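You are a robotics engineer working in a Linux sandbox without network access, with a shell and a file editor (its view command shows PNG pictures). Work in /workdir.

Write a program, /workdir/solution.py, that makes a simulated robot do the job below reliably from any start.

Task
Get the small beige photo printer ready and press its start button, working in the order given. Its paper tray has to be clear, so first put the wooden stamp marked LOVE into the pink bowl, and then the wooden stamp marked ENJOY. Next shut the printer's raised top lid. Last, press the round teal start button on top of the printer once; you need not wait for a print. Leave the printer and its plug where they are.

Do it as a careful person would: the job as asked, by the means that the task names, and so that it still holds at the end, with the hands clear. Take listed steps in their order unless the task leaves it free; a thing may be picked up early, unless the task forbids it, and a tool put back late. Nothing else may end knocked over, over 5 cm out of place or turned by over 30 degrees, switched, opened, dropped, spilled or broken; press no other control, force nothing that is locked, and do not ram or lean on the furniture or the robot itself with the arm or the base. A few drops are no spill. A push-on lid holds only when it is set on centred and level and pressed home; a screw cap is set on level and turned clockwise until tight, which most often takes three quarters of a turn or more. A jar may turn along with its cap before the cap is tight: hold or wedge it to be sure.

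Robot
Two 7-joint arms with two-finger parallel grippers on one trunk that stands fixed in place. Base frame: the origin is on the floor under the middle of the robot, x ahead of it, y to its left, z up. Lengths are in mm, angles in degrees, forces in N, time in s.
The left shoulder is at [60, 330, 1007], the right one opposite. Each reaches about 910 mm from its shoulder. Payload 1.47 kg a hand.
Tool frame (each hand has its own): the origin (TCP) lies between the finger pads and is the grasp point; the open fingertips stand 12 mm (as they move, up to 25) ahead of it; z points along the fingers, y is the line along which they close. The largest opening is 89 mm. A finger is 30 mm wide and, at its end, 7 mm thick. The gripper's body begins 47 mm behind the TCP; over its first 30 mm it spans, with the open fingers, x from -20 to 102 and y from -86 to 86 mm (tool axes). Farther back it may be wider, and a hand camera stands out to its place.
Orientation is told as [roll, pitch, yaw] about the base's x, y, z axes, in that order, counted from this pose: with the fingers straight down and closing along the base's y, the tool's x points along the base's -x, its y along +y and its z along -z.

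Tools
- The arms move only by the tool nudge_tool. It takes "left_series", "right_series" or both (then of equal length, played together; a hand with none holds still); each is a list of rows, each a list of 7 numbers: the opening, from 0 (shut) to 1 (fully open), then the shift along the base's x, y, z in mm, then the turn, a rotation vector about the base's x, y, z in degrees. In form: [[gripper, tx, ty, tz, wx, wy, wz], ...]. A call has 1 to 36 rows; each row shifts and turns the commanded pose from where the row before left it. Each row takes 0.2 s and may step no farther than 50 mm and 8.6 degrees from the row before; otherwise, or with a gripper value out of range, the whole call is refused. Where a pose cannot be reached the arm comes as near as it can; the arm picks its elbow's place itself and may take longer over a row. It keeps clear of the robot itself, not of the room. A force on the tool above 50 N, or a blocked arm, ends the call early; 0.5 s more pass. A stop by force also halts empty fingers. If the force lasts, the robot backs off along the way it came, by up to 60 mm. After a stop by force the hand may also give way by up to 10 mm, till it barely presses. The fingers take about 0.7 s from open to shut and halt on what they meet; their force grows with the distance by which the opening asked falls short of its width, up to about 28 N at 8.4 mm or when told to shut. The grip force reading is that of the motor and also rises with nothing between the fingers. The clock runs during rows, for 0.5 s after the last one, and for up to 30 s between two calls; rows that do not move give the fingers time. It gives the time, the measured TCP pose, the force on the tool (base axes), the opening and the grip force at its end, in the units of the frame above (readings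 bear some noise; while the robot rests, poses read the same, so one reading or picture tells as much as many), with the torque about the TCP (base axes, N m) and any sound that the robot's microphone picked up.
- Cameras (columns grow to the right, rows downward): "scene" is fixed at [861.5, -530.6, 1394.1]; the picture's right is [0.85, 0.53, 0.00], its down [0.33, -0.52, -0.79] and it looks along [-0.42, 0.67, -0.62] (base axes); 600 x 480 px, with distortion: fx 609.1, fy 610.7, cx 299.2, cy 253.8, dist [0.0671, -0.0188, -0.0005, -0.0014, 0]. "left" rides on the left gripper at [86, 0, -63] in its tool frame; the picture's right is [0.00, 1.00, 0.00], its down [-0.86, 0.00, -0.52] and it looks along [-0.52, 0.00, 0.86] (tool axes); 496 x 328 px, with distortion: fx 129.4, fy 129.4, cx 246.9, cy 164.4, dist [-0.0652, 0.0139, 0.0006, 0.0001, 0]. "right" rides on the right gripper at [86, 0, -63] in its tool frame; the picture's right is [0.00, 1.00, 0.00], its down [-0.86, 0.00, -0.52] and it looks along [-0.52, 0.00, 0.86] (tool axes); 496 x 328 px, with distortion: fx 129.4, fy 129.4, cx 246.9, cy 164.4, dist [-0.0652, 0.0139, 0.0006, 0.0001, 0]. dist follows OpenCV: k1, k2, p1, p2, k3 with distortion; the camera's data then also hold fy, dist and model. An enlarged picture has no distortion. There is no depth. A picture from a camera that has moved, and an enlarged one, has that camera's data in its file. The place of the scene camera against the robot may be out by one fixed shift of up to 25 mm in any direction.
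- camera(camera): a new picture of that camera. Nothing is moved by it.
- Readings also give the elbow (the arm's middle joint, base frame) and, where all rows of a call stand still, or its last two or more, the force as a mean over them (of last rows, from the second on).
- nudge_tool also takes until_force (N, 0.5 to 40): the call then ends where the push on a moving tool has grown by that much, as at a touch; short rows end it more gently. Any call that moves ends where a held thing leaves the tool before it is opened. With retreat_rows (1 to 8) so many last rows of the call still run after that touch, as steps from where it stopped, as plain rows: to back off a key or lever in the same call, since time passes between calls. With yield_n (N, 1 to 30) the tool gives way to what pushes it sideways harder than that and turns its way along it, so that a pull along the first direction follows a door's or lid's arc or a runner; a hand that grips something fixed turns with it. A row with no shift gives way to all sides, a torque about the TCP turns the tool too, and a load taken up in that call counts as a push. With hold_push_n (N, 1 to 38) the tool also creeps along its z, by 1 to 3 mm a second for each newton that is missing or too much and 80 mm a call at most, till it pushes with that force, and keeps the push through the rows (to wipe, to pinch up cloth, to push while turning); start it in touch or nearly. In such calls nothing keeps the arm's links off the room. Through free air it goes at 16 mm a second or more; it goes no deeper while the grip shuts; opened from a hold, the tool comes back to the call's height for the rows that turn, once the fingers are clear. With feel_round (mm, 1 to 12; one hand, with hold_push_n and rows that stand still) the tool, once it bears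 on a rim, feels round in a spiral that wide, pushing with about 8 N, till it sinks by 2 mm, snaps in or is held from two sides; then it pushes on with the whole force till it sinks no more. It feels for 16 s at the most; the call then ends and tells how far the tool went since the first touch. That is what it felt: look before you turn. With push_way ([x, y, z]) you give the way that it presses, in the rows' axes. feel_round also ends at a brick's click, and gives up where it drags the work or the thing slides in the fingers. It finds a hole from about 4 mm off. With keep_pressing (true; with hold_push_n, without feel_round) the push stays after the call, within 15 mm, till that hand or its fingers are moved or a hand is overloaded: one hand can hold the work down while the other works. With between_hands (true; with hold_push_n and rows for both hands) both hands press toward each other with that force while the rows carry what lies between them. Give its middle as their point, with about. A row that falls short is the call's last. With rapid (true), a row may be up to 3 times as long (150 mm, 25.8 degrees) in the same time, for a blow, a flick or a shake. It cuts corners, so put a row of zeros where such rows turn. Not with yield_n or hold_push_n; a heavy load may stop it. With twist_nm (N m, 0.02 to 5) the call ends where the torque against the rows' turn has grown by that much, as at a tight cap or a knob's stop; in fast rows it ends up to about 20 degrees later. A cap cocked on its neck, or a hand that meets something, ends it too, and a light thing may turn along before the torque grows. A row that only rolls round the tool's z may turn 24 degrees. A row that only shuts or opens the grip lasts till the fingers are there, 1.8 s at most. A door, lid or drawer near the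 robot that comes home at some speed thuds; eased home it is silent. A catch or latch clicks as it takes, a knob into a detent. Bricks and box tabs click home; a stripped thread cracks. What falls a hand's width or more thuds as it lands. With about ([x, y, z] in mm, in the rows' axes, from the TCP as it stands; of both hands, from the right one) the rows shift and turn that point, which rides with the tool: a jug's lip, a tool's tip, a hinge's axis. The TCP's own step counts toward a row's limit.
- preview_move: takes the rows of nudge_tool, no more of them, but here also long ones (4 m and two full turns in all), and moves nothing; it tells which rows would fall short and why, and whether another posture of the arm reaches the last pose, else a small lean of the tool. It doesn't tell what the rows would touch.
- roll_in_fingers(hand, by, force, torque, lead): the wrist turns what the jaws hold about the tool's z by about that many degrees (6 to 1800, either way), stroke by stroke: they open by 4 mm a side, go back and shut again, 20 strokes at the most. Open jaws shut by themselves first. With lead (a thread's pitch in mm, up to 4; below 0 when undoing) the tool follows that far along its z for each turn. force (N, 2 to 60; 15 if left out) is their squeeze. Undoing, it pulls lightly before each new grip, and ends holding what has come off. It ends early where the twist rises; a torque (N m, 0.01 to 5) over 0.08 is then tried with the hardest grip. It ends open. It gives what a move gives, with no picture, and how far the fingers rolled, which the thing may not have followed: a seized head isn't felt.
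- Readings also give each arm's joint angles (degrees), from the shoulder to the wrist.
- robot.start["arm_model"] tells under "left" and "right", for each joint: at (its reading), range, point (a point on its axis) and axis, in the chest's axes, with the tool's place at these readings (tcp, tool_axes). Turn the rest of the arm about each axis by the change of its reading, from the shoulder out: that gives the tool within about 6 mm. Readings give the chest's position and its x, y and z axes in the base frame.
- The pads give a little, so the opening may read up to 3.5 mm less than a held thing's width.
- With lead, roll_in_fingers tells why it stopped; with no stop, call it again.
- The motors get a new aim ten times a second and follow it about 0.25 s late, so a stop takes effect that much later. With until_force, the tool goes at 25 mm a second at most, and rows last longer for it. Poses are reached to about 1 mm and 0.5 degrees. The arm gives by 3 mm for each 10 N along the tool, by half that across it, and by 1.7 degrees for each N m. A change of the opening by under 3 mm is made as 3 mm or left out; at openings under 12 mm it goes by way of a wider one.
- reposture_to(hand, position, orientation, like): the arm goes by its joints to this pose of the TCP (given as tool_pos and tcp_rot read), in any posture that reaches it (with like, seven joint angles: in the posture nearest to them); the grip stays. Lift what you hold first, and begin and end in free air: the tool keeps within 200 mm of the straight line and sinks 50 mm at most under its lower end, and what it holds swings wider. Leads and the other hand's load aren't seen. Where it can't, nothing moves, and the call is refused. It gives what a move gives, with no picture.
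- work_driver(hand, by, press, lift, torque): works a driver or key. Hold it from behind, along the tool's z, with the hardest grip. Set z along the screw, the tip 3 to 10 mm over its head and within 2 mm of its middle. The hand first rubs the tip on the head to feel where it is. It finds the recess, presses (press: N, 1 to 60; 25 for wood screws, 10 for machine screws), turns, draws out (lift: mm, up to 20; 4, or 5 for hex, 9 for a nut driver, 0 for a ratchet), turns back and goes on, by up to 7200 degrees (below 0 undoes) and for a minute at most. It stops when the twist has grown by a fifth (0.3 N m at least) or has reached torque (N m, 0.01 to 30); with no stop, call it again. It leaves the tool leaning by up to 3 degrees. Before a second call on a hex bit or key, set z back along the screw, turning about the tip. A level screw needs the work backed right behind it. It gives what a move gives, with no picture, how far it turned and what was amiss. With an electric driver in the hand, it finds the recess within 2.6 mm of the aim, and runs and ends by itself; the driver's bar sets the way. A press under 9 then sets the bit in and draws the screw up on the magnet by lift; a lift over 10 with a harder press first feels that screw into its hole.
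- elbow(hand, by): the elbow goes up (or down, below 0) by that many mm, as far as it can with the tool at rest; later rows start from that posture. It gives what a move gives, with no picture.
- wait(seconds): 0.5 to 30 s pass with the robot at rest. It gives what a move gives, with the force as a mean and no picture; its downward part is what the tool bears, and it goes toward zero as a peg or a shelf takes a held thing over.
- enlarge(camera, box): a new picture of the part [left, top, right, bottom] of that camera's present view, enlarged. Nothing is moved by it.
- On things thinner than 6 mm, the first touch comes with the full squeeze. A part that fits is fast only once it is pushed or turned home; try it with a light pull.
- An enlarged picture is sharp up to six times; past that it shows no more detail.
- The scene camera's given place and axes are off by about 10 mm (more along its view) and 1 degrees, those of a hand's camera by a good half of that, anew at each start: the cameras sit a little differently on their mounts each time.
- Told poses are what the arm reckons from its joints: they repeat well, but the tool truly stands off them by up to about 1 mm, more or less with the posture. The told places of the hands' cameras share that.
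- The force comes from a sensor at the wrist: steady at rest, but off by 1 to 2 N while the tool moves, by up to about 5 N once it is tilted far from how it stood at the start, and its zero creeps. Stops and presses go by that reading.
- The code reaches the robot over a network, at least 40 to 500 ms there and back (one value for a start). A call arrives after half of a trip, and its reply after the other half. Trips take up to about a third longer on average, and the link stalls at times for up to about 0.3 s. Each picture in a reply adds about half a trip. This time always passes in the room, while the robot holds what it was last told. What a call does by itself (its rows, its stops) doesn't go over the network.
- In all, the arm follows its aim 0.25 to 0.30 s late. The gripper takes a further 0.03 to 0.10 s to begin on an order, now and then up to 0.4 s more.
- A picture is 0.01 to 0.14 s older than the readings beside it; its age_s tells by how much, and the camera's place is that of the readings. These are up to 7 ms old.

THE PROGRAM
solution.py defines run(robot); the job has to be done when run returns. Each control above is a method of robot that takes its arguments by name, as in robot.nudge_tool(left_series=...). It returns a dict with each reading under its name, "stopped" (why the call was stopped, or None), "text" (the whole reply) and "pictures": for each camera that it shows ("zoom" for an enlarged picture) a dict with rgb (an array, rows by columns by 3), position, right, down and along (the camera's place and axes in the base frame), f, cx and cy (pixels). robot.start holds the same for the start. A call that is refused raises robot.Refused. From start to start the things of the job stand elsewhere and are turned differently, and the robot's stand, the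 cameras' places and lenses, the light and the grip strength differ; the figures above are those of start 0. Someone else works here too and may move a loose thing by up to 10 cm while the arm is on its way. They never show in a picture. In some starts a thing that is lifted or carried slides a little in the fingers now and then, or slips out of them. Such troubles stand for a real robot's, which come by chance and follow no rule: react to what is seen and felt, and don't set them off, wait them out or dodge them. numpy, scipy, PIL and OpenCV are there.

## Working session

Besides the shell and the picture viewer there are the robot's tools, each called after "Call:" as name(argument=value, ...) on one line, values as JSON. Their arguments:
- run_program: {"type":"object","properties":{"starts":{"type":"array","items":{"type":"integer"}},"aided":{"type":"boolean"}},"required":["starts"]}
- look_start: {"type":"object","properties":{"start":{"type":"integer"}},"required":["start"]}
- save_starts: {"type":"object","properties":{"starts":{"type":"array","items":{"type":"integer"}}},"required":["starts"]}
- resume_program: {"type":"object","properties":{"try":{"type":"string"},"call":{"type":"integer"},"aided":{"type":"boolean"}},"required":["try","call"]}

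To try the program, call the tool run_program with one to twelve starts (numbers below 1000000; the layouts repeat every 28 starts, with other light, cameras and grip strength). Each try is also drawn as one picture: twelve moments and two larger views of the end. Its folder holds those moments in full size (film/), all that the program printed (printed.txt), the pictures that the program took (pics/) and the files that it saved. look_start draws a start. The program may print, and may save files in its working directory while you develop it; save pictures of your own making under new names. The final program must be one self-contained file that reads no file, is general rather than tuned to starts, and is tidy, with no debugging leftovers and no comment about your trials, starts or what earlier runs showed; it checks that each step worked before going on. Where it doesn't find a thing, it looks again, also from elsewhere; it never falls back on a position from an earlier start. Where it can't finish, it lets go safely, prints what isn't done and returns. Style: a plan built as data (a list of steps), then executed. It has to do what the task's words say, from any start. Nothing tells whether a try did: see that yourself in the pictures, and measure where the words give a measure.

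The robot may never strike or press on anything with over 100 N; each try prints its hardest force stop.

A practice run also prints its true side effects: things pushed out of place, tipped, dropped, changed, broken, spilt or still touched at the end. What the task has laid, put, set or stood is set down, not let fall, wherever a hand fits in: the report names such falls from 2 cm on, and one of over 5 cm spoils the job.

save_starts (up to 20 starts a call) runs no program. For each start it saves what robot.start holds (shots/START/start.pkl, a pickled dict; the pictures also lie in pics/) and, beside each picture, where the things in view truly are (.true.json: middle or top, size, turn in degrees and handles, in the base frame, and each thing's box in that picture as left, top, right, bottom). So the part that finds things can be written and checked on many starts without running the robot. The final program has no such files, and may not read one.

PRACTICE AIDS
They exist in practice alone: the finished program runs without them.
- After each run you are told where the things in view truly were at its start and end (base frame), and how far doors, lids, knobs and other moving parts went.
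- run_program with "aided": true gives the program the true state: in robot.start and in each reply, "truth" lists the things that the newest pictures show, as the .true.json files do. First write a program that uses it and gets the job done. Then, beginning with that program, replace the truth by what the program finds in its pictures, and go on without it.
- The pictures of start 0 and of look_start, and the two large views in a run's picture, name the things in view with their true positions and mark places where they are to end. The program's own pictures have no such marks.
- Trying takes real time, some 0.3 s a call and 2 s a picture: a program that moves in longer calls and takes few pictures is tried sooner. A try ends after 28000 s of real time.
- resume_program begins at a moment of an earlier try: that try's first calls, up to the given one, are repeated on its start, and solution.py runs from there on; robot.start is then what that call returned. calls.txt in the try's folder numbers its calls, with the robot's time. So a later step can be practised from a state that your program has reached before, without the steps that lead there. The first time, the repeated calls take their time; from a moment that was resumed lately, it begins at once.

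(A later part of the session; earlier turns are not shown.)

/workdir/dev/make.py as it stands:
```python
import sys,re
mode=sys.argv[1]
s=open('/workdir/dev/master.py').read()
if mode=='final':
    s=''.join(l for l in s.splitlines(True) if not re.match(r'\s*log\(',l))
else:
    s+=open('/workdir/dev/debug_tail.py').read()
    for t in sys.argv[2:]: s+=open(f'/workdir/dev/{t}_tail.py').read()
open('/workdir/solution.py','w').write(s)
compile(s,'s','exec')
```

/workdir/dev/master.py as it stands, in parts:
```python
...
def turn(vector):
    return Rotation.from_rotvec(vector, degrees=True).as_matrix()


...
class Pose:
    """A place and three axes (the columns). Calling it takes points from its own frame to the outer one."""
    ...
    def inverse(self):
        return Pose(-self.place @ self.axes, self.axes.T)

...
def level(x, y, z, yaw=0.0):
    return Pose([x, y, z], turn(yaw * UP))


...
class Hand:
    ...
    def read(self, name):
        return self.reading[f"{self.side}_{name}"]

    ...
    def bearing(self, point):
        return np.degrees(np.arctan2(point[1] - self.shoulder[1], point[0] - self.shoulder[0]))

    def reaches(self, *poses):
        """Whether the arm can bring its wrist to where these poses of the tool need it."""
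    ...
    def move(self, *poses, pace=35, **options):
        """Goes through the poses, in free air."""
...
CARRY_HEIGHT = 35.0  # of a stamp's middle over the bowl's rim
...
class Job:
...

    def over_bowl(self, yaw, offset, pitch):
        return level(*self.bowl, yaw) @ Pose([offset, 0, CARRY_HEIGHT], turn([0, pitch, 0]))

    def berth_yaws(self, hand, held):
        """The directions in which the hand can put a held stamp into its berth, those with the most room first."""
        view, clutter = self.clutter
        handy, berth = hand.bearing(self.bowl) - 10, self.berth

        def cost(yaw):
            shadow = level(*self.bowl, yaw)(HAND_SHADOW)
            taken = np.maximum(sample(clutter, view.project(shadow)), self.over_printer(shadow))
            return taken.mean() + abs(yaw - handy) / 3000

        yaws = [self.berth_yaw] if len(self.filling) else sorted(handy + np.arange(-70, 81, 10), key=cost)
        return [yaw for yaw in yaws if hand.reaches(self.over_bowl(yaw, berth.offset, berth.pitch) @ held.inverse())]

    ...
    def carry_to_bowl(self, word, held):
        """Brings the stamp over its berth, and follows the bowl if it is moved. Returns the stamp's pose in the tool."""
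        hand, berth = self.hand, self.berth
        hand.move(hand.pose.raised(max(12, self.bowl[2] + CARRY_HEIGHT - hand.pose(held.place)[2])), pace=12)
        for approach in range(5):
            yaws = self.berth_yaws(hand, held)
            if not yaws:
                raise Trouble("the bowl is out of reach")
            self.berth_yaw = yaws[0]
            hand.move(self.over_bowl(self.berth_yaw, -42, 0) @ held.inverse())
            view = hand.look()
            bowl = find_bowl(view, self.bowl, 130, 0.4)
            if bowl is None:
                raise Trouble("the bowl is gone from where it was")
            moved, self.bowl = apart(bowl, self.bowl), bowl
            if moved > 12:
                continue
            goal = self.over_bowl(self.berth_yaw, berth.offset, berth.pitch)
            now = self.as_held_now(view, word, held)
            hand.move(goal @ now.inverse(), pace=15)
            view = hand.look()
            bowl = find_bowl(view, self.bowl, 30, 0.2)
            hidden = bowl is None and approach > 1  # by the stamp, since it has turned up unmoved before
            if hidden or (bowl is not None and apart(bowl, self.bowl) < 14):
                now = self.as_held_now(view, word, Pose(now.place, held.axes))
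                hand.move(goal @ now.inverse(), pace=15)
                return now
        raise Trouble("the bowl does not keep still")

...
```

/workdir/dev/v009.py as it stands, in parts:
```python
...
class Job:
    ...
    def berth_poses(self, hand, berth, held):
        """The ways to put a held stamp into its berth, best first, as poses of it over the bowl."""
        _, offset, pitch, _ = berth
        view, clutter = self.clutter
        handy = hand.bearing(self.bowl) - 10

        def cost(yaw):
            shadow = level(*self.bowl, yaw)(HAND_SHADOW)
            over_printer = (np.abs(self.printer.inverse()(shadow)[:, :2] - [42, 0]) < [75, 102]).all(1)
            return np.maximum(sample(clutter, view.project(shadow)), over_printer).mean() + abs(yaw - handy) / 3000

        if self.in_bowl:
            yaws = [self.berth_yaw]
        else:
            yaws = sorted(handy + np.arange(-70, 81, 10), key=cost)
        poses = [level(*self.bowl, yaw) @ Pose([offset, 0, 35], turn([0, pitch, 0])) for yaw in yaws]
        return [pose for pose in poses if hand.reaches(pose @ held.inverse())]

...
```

```bash
cd /workdir && cp dev/master.py dev/v014.py && python3 - <<'E'
p='dev/master.py'
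s=open(p).read()
def rep(a,b):
    global s
    assert s.count(a)==1,(a,s.count(a))
    s=s.replace(a,b)
rep('''    def over_bowl(self, yaw, offset, pitch):
        return level(*self.bowl, yaw) @ Pose([offset, 0, CARRY_HEIGHT], turn([0, pitch, 0]))
''','''    def over_berth(self, yaw):
        """The pose from which the stamp is lowered into its berth."""
        _, offset, pitch, height = self.berth
        return level(*self.bowl, yaw) @ Pose([offset, 0, min(height + 40, CARRY_HEIGHT)], turn([0, pitch, 0]))
''')
rep('''        handy, berth = hand.bearing(self.bowl) - 10, self.berth
''','''        handy = hand.bearing(self.bowl) - 10
''')
rep('''hand.reaches(self.over_bowl(yaw, berth.offset, berth.pitch) @ held.inverse())]''','''hand.reaches(self.over_berth(yaw) @ held.inverse())]''')
rep('''        """Brings the stamp over its berth, and follows the bowl if it is moved. Returns the stamp's pose in the tool."""
        hand, berth = self.hand, self.berth
''','''        """Brings the stamp over its berth, and follows the bowl if it is moved. Returns its pose in the tool."""
        hand = self.hand
''')
rep('''            hand.move(self.over_bowl(self.berth_yaw, -42, 0) @ held.inverse())
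''','''            hand.move(level(*self.bowl, self.berth_yaw) @ Pose([-42, 0, CARRY_HEIGHT]) @ held.inverse())
''')
rep('''            goal = self.over_bowl(self.berth_yaw, berth.offset, berth.pitch)
''','''            goal = self.over_berth(self.berth_yaw)
''')
open(p,'w').write(s)
E
grep -n "over_bowl" dev/*.py | grep -v v0; python3 dev/make.py debug; cat dev/lg.sh dev/debug_tail.py
```

```text
#!/bin/bash
# lg.sh run from_regex nlines
awk -v pat="$2" -v n=$3 -v k=${4:-1} '$0 ~ pat {c++} c>=k && i<n {print; i++}' /workdir/runs/$1/log.txt | sed 's/ the commanded pose.*//; s/stopped in row/STOP/; s/(left hand): the force on the tool//; s/  at left/ @/; s/ \[\]$//' | cut -c1-130


KEPT = []


def log(*a):
    if isinstance(a[0], Hand):
        hand, picture = a
        KEPT.append(dict(pic=picture, pos=hand.pose.place, rot=hand.pose.axes, side=hand.side, mount=hand.mount))
        a = ("  pic", len(KEPT) - 1)
    with open("log.txt", "a") as f:
        print(*[np.round(x, 2).tolist() if isinstance(x, (np.ndarray, float)) else x for x in a], file=f)


_run = run


def run(robot):
    import pickle
    try:
        _run(robot)
    finally:
        pickle.dump(KEPT, open("data.pkl", "wb"))
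```

Call:
run_program(starts=[61,62,63,64,65,66,67,68,69,70,71,72])

```text
start 61: the program ran to its end; ended at 134 s after 72 calls; force stops 0; side effects: none; picture: runs/015_start61/film.png
truly, at the start (base frame, mm): love stamp middle [640.0, -130.0, 799.0], turned -90.0 degrees; pink bead bowl middle [505.0, -62.0, 780.0], turned 64.0 degrees; enjoy stamp middle [695.0, -130.0, 799.0], turned -90.0 degrees; printer lid middle [839.0, -130.0, 859.0], turned to 44.7 degrees (shut 0.0, open 100.0); print key middle [776.0, -192.0, 831.0], slid to -0.0 (shut 0.0, open 3.0)
truly, at the end (base frame, mm): love stamp middle [495.0, -56.0, 784.0], turned -120.0 degrees; pink bead bowl middle [508.0, -63.0, 780.0], turned 65.0 degrees; enjoy stamp middle [522.0, -72.0, 794.0], turned -120.0 degrees; printer lid middle [827.0, -130.0, 832.0], turned to -0.0 degrees (shut 0.0, open 100.0); print key middle [776.0, -192.0, 831.0], slid to -0.0 (shut 0.0, open 3.0)
truly, parts that move: printer lid turns from 0 (shut) to 100 (open) degrees: 44.7 at the start, -0 to 44.7 on the way, -0 at the end; print key slides from 0 (shut) to 3 (open) mm: -0 at the start, -0 to 3 on the way, -0 at the end; pink page turns from 0 (shut) to 186 (open) degrees: 10.6 at the start, 10.6 to 10.6 on the way, 10.6 at the end; teal page turns from 0 (shut) to 182 (open) degrees: 6.8 at the start, 6.8 to 6.8 on the way, 6.8 at the end; gold dotted page turns from 0 (shut) to 178 (open) degrees: 3.2 at the start, 3.2 to 3.2 on the way, 3.2 at the end
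Done.

start 62: the program ran to its end; ended at 181 s after 83 calls; force stops 0; side effects: none; picture: runs/015_start62/film.png
truly, at the start (base frame, mm): love stamp middle [590.0, -80.0, 799.0], turned -90.0 degrees; pink bead bowl middle [573.0, 337.0, 780.0], turned 72.0 degrees; enjoy stamp middle [645.0, -80.0, 799.0], turned -90.0 degrees; printer lid middle [789.0, -80.0, 859.0], turned to 44.7 degrees (shut 0.0, open 100.0); print key middle [726.0, -142.0, 831.0], slid to -0.0 (shut 0.0, open 3.0); blank chipboard tag middle [738.0, -290.0, 764.0], turned -87.0 degrees; photo printer middle [698.0, -80.0, 794.0], turned -90.0 degrees
truly, at the end (base frame, mm): love stamp middle [569.0, 324.0, 784.0], turned -20.0 degrees; pink bead bowl middle [573.0, 337.0, 780.0], turned 71.0 degrees; enjoy stamp middle [579.0, 353.0, 796.0], turned -19.0 degrees; printer lid middle [777.0, -80.0, 832.0], turned to -0.0 degrees (shut 0.0, open 100.0); print key middle [726.0, -142.0, 831.0], slid to -0.0 (shut 0.0, open 3.0)
truly, parts that move: printer lid turns from 0 (shut) to 100 (open) degrees: 44.7 at the start, -0 to 44.7 on the way, -0 at the end; print key slides from 0 (shut) to 3 (open) mm: -0 at the start, -0 to 3 on the way, -0 at the end; pink page turns from 0 (shut) to 186 (open) degrees: 10.6 at the start, 10.6 to 10.6 on the way, 10.6 at the end; teal page turns from 0 (shut) to 182 (open) degrees: 6.8 at the start, 6.8 to 6.8 on the way, 6.8 at the end; gold dotted page turns from 0 (shut) to 178 (open) degrees: 3.2 at the start, 3.2 to 3.2 on the way, 3.2 at the end; album cover turns from 0 (shut) to 194 (open) degrees: 139.3 at the start, 139.3 to 139.3 on the way, 139.3 at the end; lamp button slides from 0 (shut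) to 4 (open) mm: -0 at the start, -0 to -0 on the way, -0 at the end
Trying to put the stamp ENJOY into the bowl: the stamp slipped out of the fingers.
Done.

start 63: the program ran to its end; ended at 139 s after 72 calls; force stops 0; side effects: none; picture: runs/015_start63/film.png
truly, at the start (base frame, mm): love stamp middle [640.0, -30.0, 799.0], turned -90.0 degrees; pink bead bowl middle [550.0, 329.0, 780.0], turned 136.0 degrees; enjoy stamp middle [695.0, -30.0, 799.0], turned -90.0 degrees; printer lid middle [839.0, -30.0, 859.0], turned to 44.7 degrees (shut 0.0, open 100.0); print key middle [776.0, -92.0, 831.0], slid to -0.0 (shut 0.0, open 3.0)
truly, at the end (base frame, mm): love stamp middle [535.0, 331.0, 784.0], turned -100.0 degrees; pink bead bowl middle [550.0, 328.0, 780.0], turned 135.0 degrees; enjoy stamp middle [567.0, 326.0, 794.0], turned -99.0 degrees; printer lid middle [827.0, -30.0, 832.0], turned to -0.0 degrees (shut 0.0, open 100.0); print key middle [776.0, -92.0, 831.0], slid to -0.0 (shut 0.0, open 3.0)
truly, parts that move: printer lid turns from 0 (shut) to 100 (open) degrees: 44.7 at the start, -0 to 44.7 on the way, -0 at the end; print key slides from 0 (shut) to 3 (open) mm: -0 at the start, -0 to 3 on the way, -0 at the end; pink page turns from 0 (shut) to 186 (open) degrees: 10.6 at the start, 10.6 to 10.6 on the way, 10.6 at the end; teal page turns from 0 (shut) to 182 (open) degrees: 6.8 at the start, 6.8 to 6.8 on the way, 6.8 at the end; gold dotted page turns from 0 (shut) to 178 (open) degrees: 3.2 at the start, 3.2 to 3.2 on the way, 3.2 at the end; album cover turns from 0 (shut) to 194 (open) degrees: 139.3 at the start, 139.3 to 139.3 on the way, 139.3 at the end; lamp button slides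 from 0 (shut) to 4 (open) mm: -0 at the start, -0 to -0 on the way, -0 at the end
Done.

start 64: the program ran to its end; ended at 154 s after 74 calls; force stops 0; side effects: none; picture: runs/015_start64/film.png
truly, at the start (base frame, mm): love stamp middle [640.0, -80.0, 799.0], turned -90.0 degrees; pink bead bowl middle [596.0, 185.0, 780.0], turned 113.0 degrees; enjoy stamp middle [695.0, -80.0, 799.0], turned -90.0 degrees; printer lid middle [839.0, -80.0, 859.0], turned to 44.7 degrees (shut 0.0, open 100.0); print key middle [776.0, -142.0, 831.0], slid to -0.0 (shut 0.0, open 3.0)
truly, at the end (base frame, mm): love stamp middle [587.0, 189.0, 784.0], turned -123.0 degrees; pink bead bowl middle [599.0, 182.0, 780.0], turned 114.0 degrees; enjoy stamp middle [613.0, 173.0, 794.0], turned -123.0 degrees; printer lid middle [827.0, -80.0, 832.0], turned to -0.0 degrees (shut 0.0, open 100.0); print key middle [776.0, -142.0, 831.0], slid to -0.0 (shut 0.0, open 3.0)
truly, parts that move: printer lid turns from 0 (shut) to 100 (open) degrees: 44.7 at the start, -0 to 44.7 on the way, -0 at the end; print key slides from 0 (shut) to 3 (open) mm: -0 at the start, -0 to 3 on the way, -0 at the end; pink page turns from 0 (shut) to 186 (open) degrees: 10.6 at the start, 10.6 to 10.6 on the way, 10.6 at the end; teal page turns from 0 (shut) to 182 (open) degrees: 6.8 at the start, 6.8 to 6.8 on the way, 6.8 at the end; gold dotted page turns from 0 (shut) to 178 (open) degrees: 3.2 at the start, 3.2 to 3.2 on the way, 3.2 at the end; album cover turns from 0 (shut) to 194 (open) degrees: 139.3 at the start, 139.3 to 139.3 on the way, 139.3 at the end; lamp button slides from 0 (shut) to 4 (open) mm: -0 at the start, -0 to -0 on the way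, -0 at the end
Done.

start 65: the program ran to its end; ended at 134 s after 70 calls; force stops 0; side effects: none; picture: runs/015_start65/film.png
truly, at the start (base frame, mm): love stamp middle [590.0, -130.0, 799.0], turned -90.0 degrees; pink bead bowl middle [529.0, 57.0, 780.0], turned 124.0 degrees; enjoy stamp middle [645.0, -130.0, 799.0], turned -90.0 degrees; printer lid middle [789.0, -130.0, 859.0], turned to 44.7 degrees (shut 0.0, open 100.0); print key middle [726.0, -192.0, 831.0], slid to -0.0 (shut 0.0, open 3.0); photo printer middle [698.0, -130.0, 794.0], turned -90.0 degrees
truly, at the end (base frame, mm): love stamp middle [530.0, 67.0, 784.0], turned 178.0 degrees; pink bead bowl middle [529.0, 52.0, 780.0], turned 123.0 degrees; enjoy stamp middle [529.0, 35.0, 795.0], turned 178.0 degrees; printer lid middle [777.0, -130.0, 832.0], turned to -0.0 degrees (shut 0.0, open 100.0); print key middle [726.0, -192.0, 831.0], slid to -0.0 (shut 0.0, open 3.0)
truly, parts that move: printer lid turns from 0 (shut) to 100 (open) degrees: 44.7 at the start, -0 to 44.7 on the way, -0 at the end; print key slides from 0 (shut) to 3 (open) mm: -0 at the start, -0 to 3 on the way, -0 at the end; album cover turns from 0 (shut) to 194 (open) degrees: 139.3 at the start, 139.3 to 139.3 on the way, 139.3 at the end; pink page turns from 0 (shut) to 186 (open) degrees: 10.6 at the start, 10.6 to 10.6 on the way, 10.6 at the end; teal page turns from 0 (shut) to 182 (open) degrees: 6.8 at the start, 6.8 to 6.8 on the way, 6.8 at the end; gold dotted page turns from 0 (shut) to 178 (open) degrees: 3.2 at the start, 3.2 to 3.2 on the way, 3.2 at the end
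Done.

start 66: the program ran to its end; ended at 137 s after 73 calls; force stops 0; side effects: none; picture: runs/015_start66/film.png
truly, at the start (base frame, mm): love stamp middle [640.0, -80.0, 799.0], turned -90.0 degrees; pink bead bowl middle [538.0, 126.0, 780.0], turned 27.0 degrees; enjoy stamp middle [695.0, -80.0, 799.0], turned -90.0 degrees; printer lid middle [839.0, -80.0, 859.0], turned to 44.7 degrees (shut 0.0, open 100.0); print key middle [776.0, -142.0, 831.0], slid to -0.0 (shut 0.0, open 3.0)
truly, at the end (base frame, mm): love stamp middle [526.0, 130.0, 784.0], turned -112.0 degrees; pink bead bowl middle [540.0, 124.0, 780.0], turned 27.0 degrees; enjoy stamp middle [554.0, 118.0, 794.0], turned -113.0 degrees; printer lid middle [827.0, -80.0, 832.0], turned to -0.0 degrees (shut 0.0, open 100.0); print key middle [776.0, -142.0, 831.0], slid to -0.0 (shut 0.0, open 3.0)
truly, parts that move: printer lid turns from 0 (shut) to 100 (open) degrees: 44.7 at the start, -0 to 44.7 on the way, -0 at the end; print key slides from 0 (shut) to 3 (open) mm: -0 at the start, -0 to 3 on the way, -0 at the end; pink page turns from 0 (shut) to 186 (open) degrees: 10.6 at the start, 10.6 to 10.6 on the way, 10.6 at the end; teal page turns from 0 (shut) to 182 (open) degrees: 6.8 at the start, 6.8 to 6.8 on the way, 6.8 at the end; gold dotted page turns from 0 (shut) to 178 (open) degrees: 3.2 at the start, 3.2 to 3.2 on the way, 3.2 at the end; album cover turns from 0 (shut) to 194 (open) degrees: 139.3 at the start, 139.3 to 139.3 on the way, 139.3 at the end
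Done.

start 67: the program ran to its end; ended at 125 s after 68 calls; force stops 0; side effects: none; picture: runs/015_start67/film.png
truly, at the start (base frame, mm): love stamp middle [590.0, -30.0, 799.0], turned -90.0 degrees; pink bead bowl middle [562.0, 143.0, 780.0], turned 85.0 degrees; enjoy stamp middle [645.0, -30.0, 799.0], turned -90.0 degrees; printer lid middle [789.0, -30.0, 859.0], turned to 44.7 degrees (shut 0.0, open 100.0); print key middle [726.0, -92.0, 831.0], slid to -0.0 (shut 0.0, open 3.0); blank chipboard tag middle [738.0, -240.0, 764.0], turned -87.0 degrees; blank chipboard tag middle [742.0, -335.0, 764.0], turned -92.0 degrees
truly, at the end (base frame, mm): love stamp middle [561.0, 154.0, 784.0], turned -179.0 degrees; pink bead bowl middle [562.0, 139.0, 780.0], turned 86.0 degrees; enjoy stamp middle [563.0, 122.0, 795.0], turned -178.0 degrees; printer lid middle [777.0, -30.0, 832.0], turned to -0.0 degrees (shut 0.0, open 100.0); print key middle [726.0, -92.0, 831.0], slid to -0.0 (shut 0.0, open 3.0)
truly, parts that move: printer lid turns from 0 (shut) to 100 (open) degrees: 44.7 at the start, -0 to 44.7 on the way, -0 at the end; print key slides from 0 (shut) to 3 (open) mm: -0 at the start, -0 to 3 on the way, -0 at the end; pink page turns from 0 (shut) to 186 (open) degrees: 10.6 at the start, 10.6 to 10.6 on the way, 10.6 at the end; teal page turns from 0 (shut) to 182 (open) degrees: 6.8 at the start, 6.8 to 6.8 on the way, 6.8 at the end; gold dotted page turns from 0 (shut) to 178 (open) degrees: 3.2 at the start, 3.2 to 3.2 on the way, 3.2 at the end; album cover turns from 0 (shut) to 194 (open) degrees: 139.3 at the start, 139.3 to 139.3 on the way, 139.3 at the end
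Done.

start 68: the program ran to its end; ended at 149 s after 73 calls; force stops 0; side effects: none; picture: runs/015_start68/film.png
truly, at the start (base frame, mm): love stamp middle [640.0, -80.0, 799.0], turned -90.0 degrees; pink bead bowl middle [664.0, 90.0, 780.0], turned -4.0 degrees; enjoy stamp middle [695.0, -80.0, 799.0], turned -90.0 degrees; printer lid middle [839.0, -80.0, 859.0], turned to 44.7 degrees (shut 0.0, open 100.0); print key middle [776.0, -142.0, 831.0], slid to -0.0 (shut 0.0, open 3.0)
truly, at the end (base frame, mm): love stamp middle [651.0, 88.0, 784.0], turned -81.0 degrees; pink bead bowl middle [667.0, 90.0, 780.0], turned -4.0 degrees; enjoy stamp middle [683.0, 93.0, 794.0], turned -81.0 degrees; printer lid middle [827.0, -80.0, 832.0], turned to -0.0 degrees (shut 0.0, open 100.0); print key middle [776.0, -142.0, 831.0], slid to -0.0 (shut 0.0, open 3.0)
truly, parts that move: printer lid turns from 0 (shut) to 100 (open) degrees: 44.7 at the start, -0 to 44.7 on the way, -0 at the end; print key slides from 0 (shut) to 3 (open) mm: -0 at the start, -0 to 3 on the way, -0 at the end; pink page turns from 0 (shut) to 186 (open) degrees: 10.6 at the start, 10.6 to 10.6 on the way, 10.6 at the end; teal page turns from 0 (shut) to 182 (open) degrees: 6.8 at the start, 6.8 to 6.8 on the way, 6.8 at the end; gold dotted page turns from 0 (shut) to 178 (open) degrees: 3.2 at the start, 3.2 to 3.2 on the way, 3.2 at the end; album cover turns from 0 (shut) to 194 (open) degrees: 139.3 at the start, 139.3 to 139.3 on the way, 139.3 at the end
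Done.

start 69: the program ran to its end; ended at 138 s after 73 calls; force stops 0; side effects: none; picture: runs/015_start69/film.png
truly, at the start (base frame, mm): love stamp middle [640.0, -80.0, 799.0], turned -90.0 degrees; pink bead bowl middle [601.0, 305.0, 780.0], turned 89.0 degrees; enjoy stamp middle [695.0, -80.0, 799.0], turned -90.0 degrees; printer lid middle [839.0, -80.0, 859.0], turned to 44.7 degrees (shut 0.0, open 100.0); print key middle [776.0, -142.0, 831.0], slid to -0.0 (shut 0.0, open 3.0); blank chipboard tag middle [788.0, -290.0, 764.0], turned -87.0 degrees; blank chipboard tag middle [792.0, -385.0, 764.0], turned -92.0 degrees; blank chipboard tag middle [796.0, -480.0, 764.0], turned -85.0 degrees; craft mat middle [830.0, -385.0, 761.0], turned -90.0 degrees; photo printer cord middle [872.0, -206.0, 781.0]; photo printer middle [749.0, -80.0, 794.0], turned -90.0 degrees; ink ribbon cassette middle [829.0, -80.0, 814.0], turned -90.0 degrees
truly, at the end (base frame, mm): love stamp middle [590.0, 311.0, 784.0], turned -113.0 degrees; pink bead bowl middle [604.0, 304.0, 780.0], turned 89.0 degrees; enjoy stamp middle [618.0, 298.0, 794.0], turned -113.0 degrees; printer lid middle [827.0, -80.0, 832.0], turned to -0.0 degrees (shut 0.0, open 100.0); print key middle [776.0, -142.0, 831.0], slid to -0.0 (shut 0.0, open 3.0)
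truly, parts that move: printer lid turns from 0 (shut) to 100 (open) degrees: 44.7 at the start, -0 to 44.7 on the way, -0 at the end; print key slides from 0 (shut) to 3 (open) mm: -0 at the start, -0 to 3 on the way, -0 at the end; pink page turns from 0 (shut) to 186 (open) degrees: 10.6 at the start, 10.6 to 10.6 on the way, 10.6 at the end; teal page turns from 0 (shut) to 182 (open) degrees: 6.8 at the start, 6.8 to 6.8 on the way, 6.8 at the end; gold dotted page turns from 0 (shut) to 178 (open) degrees: 3.2 at the start, 3.2 to 3.2 on the way, 3.2 at the end; album cover turns from 0 (shut) to 194 (open) degrees: 139.3 at the start, 139.3 to 139.3 on the way, 139.3 at the end
Done.

start 70: the program ran to its end; ended at 159 s after 73 calls; force stops 0; side effects: none; picture: runs/015_start70/film.png
truly, at the start (base frame, mm): love stamp middle [640.0, -80.0, 799.0], turned -90.0 degrees; pink bead bowl middle [512.0, 186.0, 780.0], turned -127.0 degrees; enjoy stamp middle [695.0, -80.0, 799.0], turned -90.0 degrees; printer lid middle [839.0, -80.0, 859.0], turned to 44.7 degrees (shut 0.0, open 100.0); print key middle [776.0, -142.0, 831.0], slid to -0.0 (shut 0.0, open 3.0)
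truly, at the end (base frame, mm): love stamp middle [498.0, 187.0, 784.0], turned -98.0 degrees; pink bead bowl middle [512.0, 186.0, 780.0], turned -127.0 degrees; enjoy stamp middle [529.0, 183.0, 795.0], turned -98.0 degrees; printer lid middle [827.0, -80.0, 832.0], turned to -0.0 degrees (shut 0.0, open 100.0); print key middle [776.0, -142.0, 831.0], slid to -0.0 (shut 0.0, open 3.0)
truly, parts that move: printer lid turns from 0 (shut) to 100 (open) degrees: 44.7 at the start, -0 to 44.7 on the way, -0 at the end; print key slides from 0 (shut) to 3 (open) mm: -0 at the start, -0 to 3 on the way, -0 at the end; pink page turns from 0 (shut) to 186 (open) degrees: 10.6 at the start, 10.6 to 10.6 on the way, 10.6 at the end; teal page turns from 0 (shut) to 182 (open) degrees: 6.8 at the start, 6.8 to 6.8 on the way, 6.8 at the end; gold dotted page turns from 0 (shut) to 178 (open) degrees: 3.2 at the start, 3.2 to 3.2 on the way, 3.2 at the end; album cover turns from 0 (shut) to 194 (open) degrees: 139.3 at the start, 139.3 to 139.3 on the way, 139.3 at the end
Done.

start 71: the program ran to its end; ended at 145 s after 73 calls; force stops 0; side effects: none; picture: runs/015_start71/film.png
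truly, at the start (base frame, mm): love stamp middle [640.0, -130.0, 799.0], turned -90.0 degrees; pink bead bowl middle [647.0, 220.0, 780.0], turned 126.0 degrees; enjoy stamp middle [695.0, -130.0, 799.0], turned -90.0 degrees; printer lid middle [839.0, -130.0, 859.0], turned to 44.7 degrees (shut 0.0, open 100.0); print key middle [776.0, -192.0, 831.0], slid to -0.0 (shut 0.0, open 3.0)
truly, at the end (base frame, mm): love stamp middle [642.0, 212.0, 784.0], turned -29.0 degrees; pink bead bowl middle [649.0, 225.0, 780.0], turned 128.0 degrees; enjoy stamp middle [658.0, 240.0, 794.0], turned -28.0 degrees; printer lid middle [827.0, -130.0, 832.0], turned to -0.0 degrees (shut 0.0, open 100.0); print key middle [776.0, -192.0, 831.0], slid to -0.0 (shut 0.0, open 3.0)
truly, parts that move: printer lid turns from 0 (shut) to 100 (open) degrees: 44.7 at the start, -0 to 44.7 on the way, -0 at the end; print key slides from 0 (shut) to 3 (open) mm: -0 at the start, -0 to 3 on the way, -0 at the end; pink page turns from 0 (shut) to 186 (open) degrees: 10.6 at the start, 10.6 to 10.6 on the way, 10.6 at the end; teal page turns from 0 (shut) to 182 (open) degrees: 6.8 at the start, 6.8 to 6.8 on the way, 6.8 at the end; gold dotted page turns from 0 (shut) to 178 (open) degrees: 3.2 at the start, 3.2 to 3.2 on the way, 3.2 at the end; album cover turns from 0 (shut) to 194 (open) degrees: 139.3 at the start, 139.3 to 139.3 on the way, 139.3 at the end; lamp button slides from 0 (shut) to 4 (open) mm: -0 at the start, -0 to -0 on the way, -0 at the end
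Done.

start 72: the program ran to its end; ended at 147 s after 74 calls; force stops 0; side effects: none; picture: runs/015_start72/film.png
truly, at the start (base frame, mm): love stamp middle [640.0, -80.0, 799.0], turned -90.0 degrees; pink bead bowl middle [498.0, 27.0, 780.0], turned 9.0 degrees; enjoy stamp middle [695.0, -80.0, 799.0], turned -90.0 degrees; printer lid middle [839.0, -80.0, 859.0], turned to 44.7 degrees (shut 0.0, open 100.0); print key middle [776.0, -142.0, 831.0], slid to -0.0 (shut 0.0, open 3.0)
truly, at the end (base frame, mm): love stamp middle [486.0, 25.0, 784.0], turned -86.0 degrees; pink bead bowl middle [501.0, 26.0, 780.0], turned 7.0 degrees; enjoy stamp middle [517.0, 27.0, 795.0], turned -87.0 degrees; printer lid middle [827.0, -80.0, 832.0], turned to -0.0 degrees (shut 0.0, open 100.0); print key middle [776.0, -142.0, 831.0], slid to -0.0 (shut 0.0, open 3.0)
truly, parts that move: printer lid turns from 0 (shut) to 100 (open) degrees: 44.7 at the start, -0 to 44.7 on the way, -0 at the end; print key slides from 0 (shut) to 3 (open) mm: -0 at the start, -0 to 3 on the way, -0 at the end; pink page turns from 0 (shut) to 186 (open) degrees: 10.6 at the start, 10.6 to 10.6 on the way, 10.6 at the end; teal page turns from 0 (shut) to 182 (open) degrees: 6.8 at the start, 6.8 to 6.8 on the way, 6.8 at the end; gold dotted page turns from 0 (shut) to 178 (open) degrees: 3.2 at the start, 3.2 to 3.2 on the way, 3.2 at the end; album cover turns from 0 (shut) to 194 (open) degrees: 139.3 at the start, 139.3 to 139.3 on the way, 139.3 at the end
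Done.
```

```bash
cd /workdir && dev/lg.sh 015_start62 "== put the stamp ENJOY" 75; for r in runs/015_start*; do echo -n "$r: "; grep -c "^held" $r/log.txt | tr '\n' ' '; grep "^bowl" $r/log.txt | awk '{print $NF}' | tr '\n' ' '; echo; done
```

```text
== put the stamp ENJOY into the bowl
 @ 67.7 [585.6, -81.2, 931.2] [0.0, -0.4, 0.5] 88.8 
  pic 10
flat ENJOY [644.9, -80.26, 799.04] 0.06 0.98
 @ 71.0 [632.1, -79.9, 859.5] [-0.8, -0.8, 0.8] 79.9 
  pic 11
flat ENJOY [645.24, -79.9, 798.79] -0.05 0.98
 @ 74.8 [632.1, -80.2, 819.2] [-0.4, 0.0, 0.5] 79.9 
  pic 12
flat ENJOY [645.45, -79.92, 798.91] -0.04 0.98
 @ 77.5 [632.0, -80.3, 819.5] [-0.5, -0.1, 0.9] 58.1 
 @ 79.4 [631.6, -79.9, 856.0] [-0.2, -0.7, 0.0] 58.1 
 @ 82.1 [570.3, 210.5, 855.8] [-0.1, -0.5, 0.2] 46.1 STOP 9 (left hand): the held thing left the tool;
TROUBLE the stamp slipped out of the fingers
 @ 84.0 [570.4, 210.7, 909.3] [-0.2, 0.0, -0.3] 46.1 
 @ 86.4 [558.0, 296.5, 891.9] [0.3, -0.2, 0.0] 88.8 
  pic 13
bowl [572.69, 336.91] 0.21 1.0
flat ENJOY [570.1, 332.0, 766.09] 72.7 0.57
tilted ENJOY [552.97, 310.64, 744.68] 68.76 [-0.2, -0.73, 0.65] 0.65
filling 2007 [-11.57, -0.06, 0.0]
== put the stamp ENJOY into the bowl
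 @ 91.5 [535.1, 221.3, 931.6] [-0.4, -0.6, 0.8] 88.8 
  pic 14
flat ENJOY [596.44, 148.74, 773.62] 43.95 0.98
 @ 95.6 [587.0, 139.4, 833.1] [0.0, -0.1, 0.3] 79.9 
  pic 15
flat ENJOY [596.39, 149.07, 773.53] 43.8 0.98
 @ 99.5 [586.9, 139.8, 794.0] [-0.1, -0.1, 0.4] 79.9 
  pic 16
flat ENJOY [596.47, 149.35, 773.4] 43.88 0.98
 @ 102.1 [586.9, 139.9, 794.3] [-0.2, -0.2, 0.8] 58.1 
 @ 104.5 [586.7, 140.3, 855.8] [0.0, -0.3, -0.3] 58.1 
 @ 106.6 [555.2, 284.4, 856.6] [0.0, -0.2, -0.6] 58.1 
  pic 17
bowl [572.4, 336.4] 0.16 0.75
flat ENJOY [558.97, 297.37, 830.23] 71.02 0.99
held [0.03, 0.34, -5.73] -0.04
 @ 109.7 [581.4, 357.8, 864.5] [0.4, 0.0, -0.5] 58.1 
  pic 18
bowl [572.58, 337.0] 0.12 0.71
flat ENJOY [578.34, 352.33, 835.01] 70.85 0.99
held [-0.11, 0.57, -0.61] -0.03
 @ 111.7 [581.0, 358.8, 864.2] [0.1, 0.1, -0.5] 58.1 
 @ 117.2 [580.9, 358.1, 824.5] [-0.3, -0.4, 0.9] 58.1 STOP 23  changed by as much as was asked;
rest -5.44
 @ 118.8 [581.1, 358.6, 824.7] [0.0, 0.2, -0.1] 64.1 
 @ 120.7 [581.6, 358.8, 869.4] [0.0, 0.2, -0.2] 64.1 
 @ 123.3 [557.4, 295.5, 891.3] [0.3, 0.1, -0.3] 88.8 
  pic 19
bowl [572.67, 337.19] 0.17 1.0
flat ENJOY [580.97, 361.71, 789.06] 69.44 0.79
tilted ENJOY [578.06, 353.67, 794.75] 70.65 [0.2, 0.57, 0.8] 0.98
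filling 3779 [4.38, 0.07, 0.0]
== shut the printer's lid
 @ 128.4 [380.4, 380.2, 1077.6] [-0.4, -0.7, 0.5] 88.8 
  at right 132.4 [669.5, -79.6, 960.8] [0.4, 0.4, -0.2] 88.8 
  pic 20
mount [-3.23, -1.85, 9.72, 0.07, -0.08, -0.44] 0.98
  pic 21
printer [723.2, -79.51, 827.52, 0.05] 0.95
lid [12.0, 46.0]
  at right 136.0 [784.8, -120.2, 936.4] [0.3, 0.1, -0.1] 0.0 
  at right 138.3 [784.7, -119.2, 911.6] [0.2, 0.2, -0.1] 0.0 
  at right 146.5 [754.4, -120.0, 861.8] [-0.7, 0.0, 2.9] 0.0  ['heard: thud']
  at right 149.7 [754.3, -120.0, 861.8] [-2.6, -0.8, 6.4] 0.0 
gap 1.12
  at right 151.4 [754.6, -120.3, 895.9] [0.3, 0.4, -0.1] 0.0 
  at right 153.0 [754.7, -120.3, 895.9] [0.2, 0.4, -0.1] 0.0 
  at right 155.1 [670.2, -78.7, 962.4] [0.3, 0.2, -0.2] 88.8 
  pic 22
printer [723.26, -79.5, 827.24, 0.02] 0.95
lid 0
== press the start button
  at right 157.7 [679.9, -141.9, 891.1] [0.3, 0.3, -0.2] 88.8 
runs/015_start61: 4 1.0 1.0 0.78 0.78 1.0 0.79 0.69 1.0 
runs/015_start62: 4 0.88 1.0 0.79 0.75 1.0 1.0 0.75 0.71 1.0 
runs/015_start63: 4 0.96 1.0 0.75 0.68 1.0 0.75 0.68 1.0 
runs/015_start64: 4 1.0 1.0 0.75 0.69 1.0 0.85 0.61 1.0 
runs/015_start65: 4 0.99 1.0 0.81 0.58 1.0 0.76 0.69 1.0 
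runs/015_start66: 4 0.96 1.0 0.75 0.44 1.0 0.79 0.6 1.0 
runs/015_start67: 4 1.0 1.0 0.79 0.65 1.0 0.79 0.57 1.0 
runs/015_start68: 4 1.0 1.0 0.76 0.62 1.0 0.74 0.58 1.0 
runs/015_start69: 4 0.88 1.0 0.72 0.44 1.0 0.62 0.67 1.0 
runs/015_start70: 4 1.0 1.0 0.76 0.71 1.0 0.76 0.65 1.0 
runs/015_start71: 4 0.78 1.0 0.74 0.49 1.0 0.75 0.65 1.0 
runs/015_start72: 4 1.0 1.0 0.67 0.4 1.0 0.67 0.57 1.0 
```

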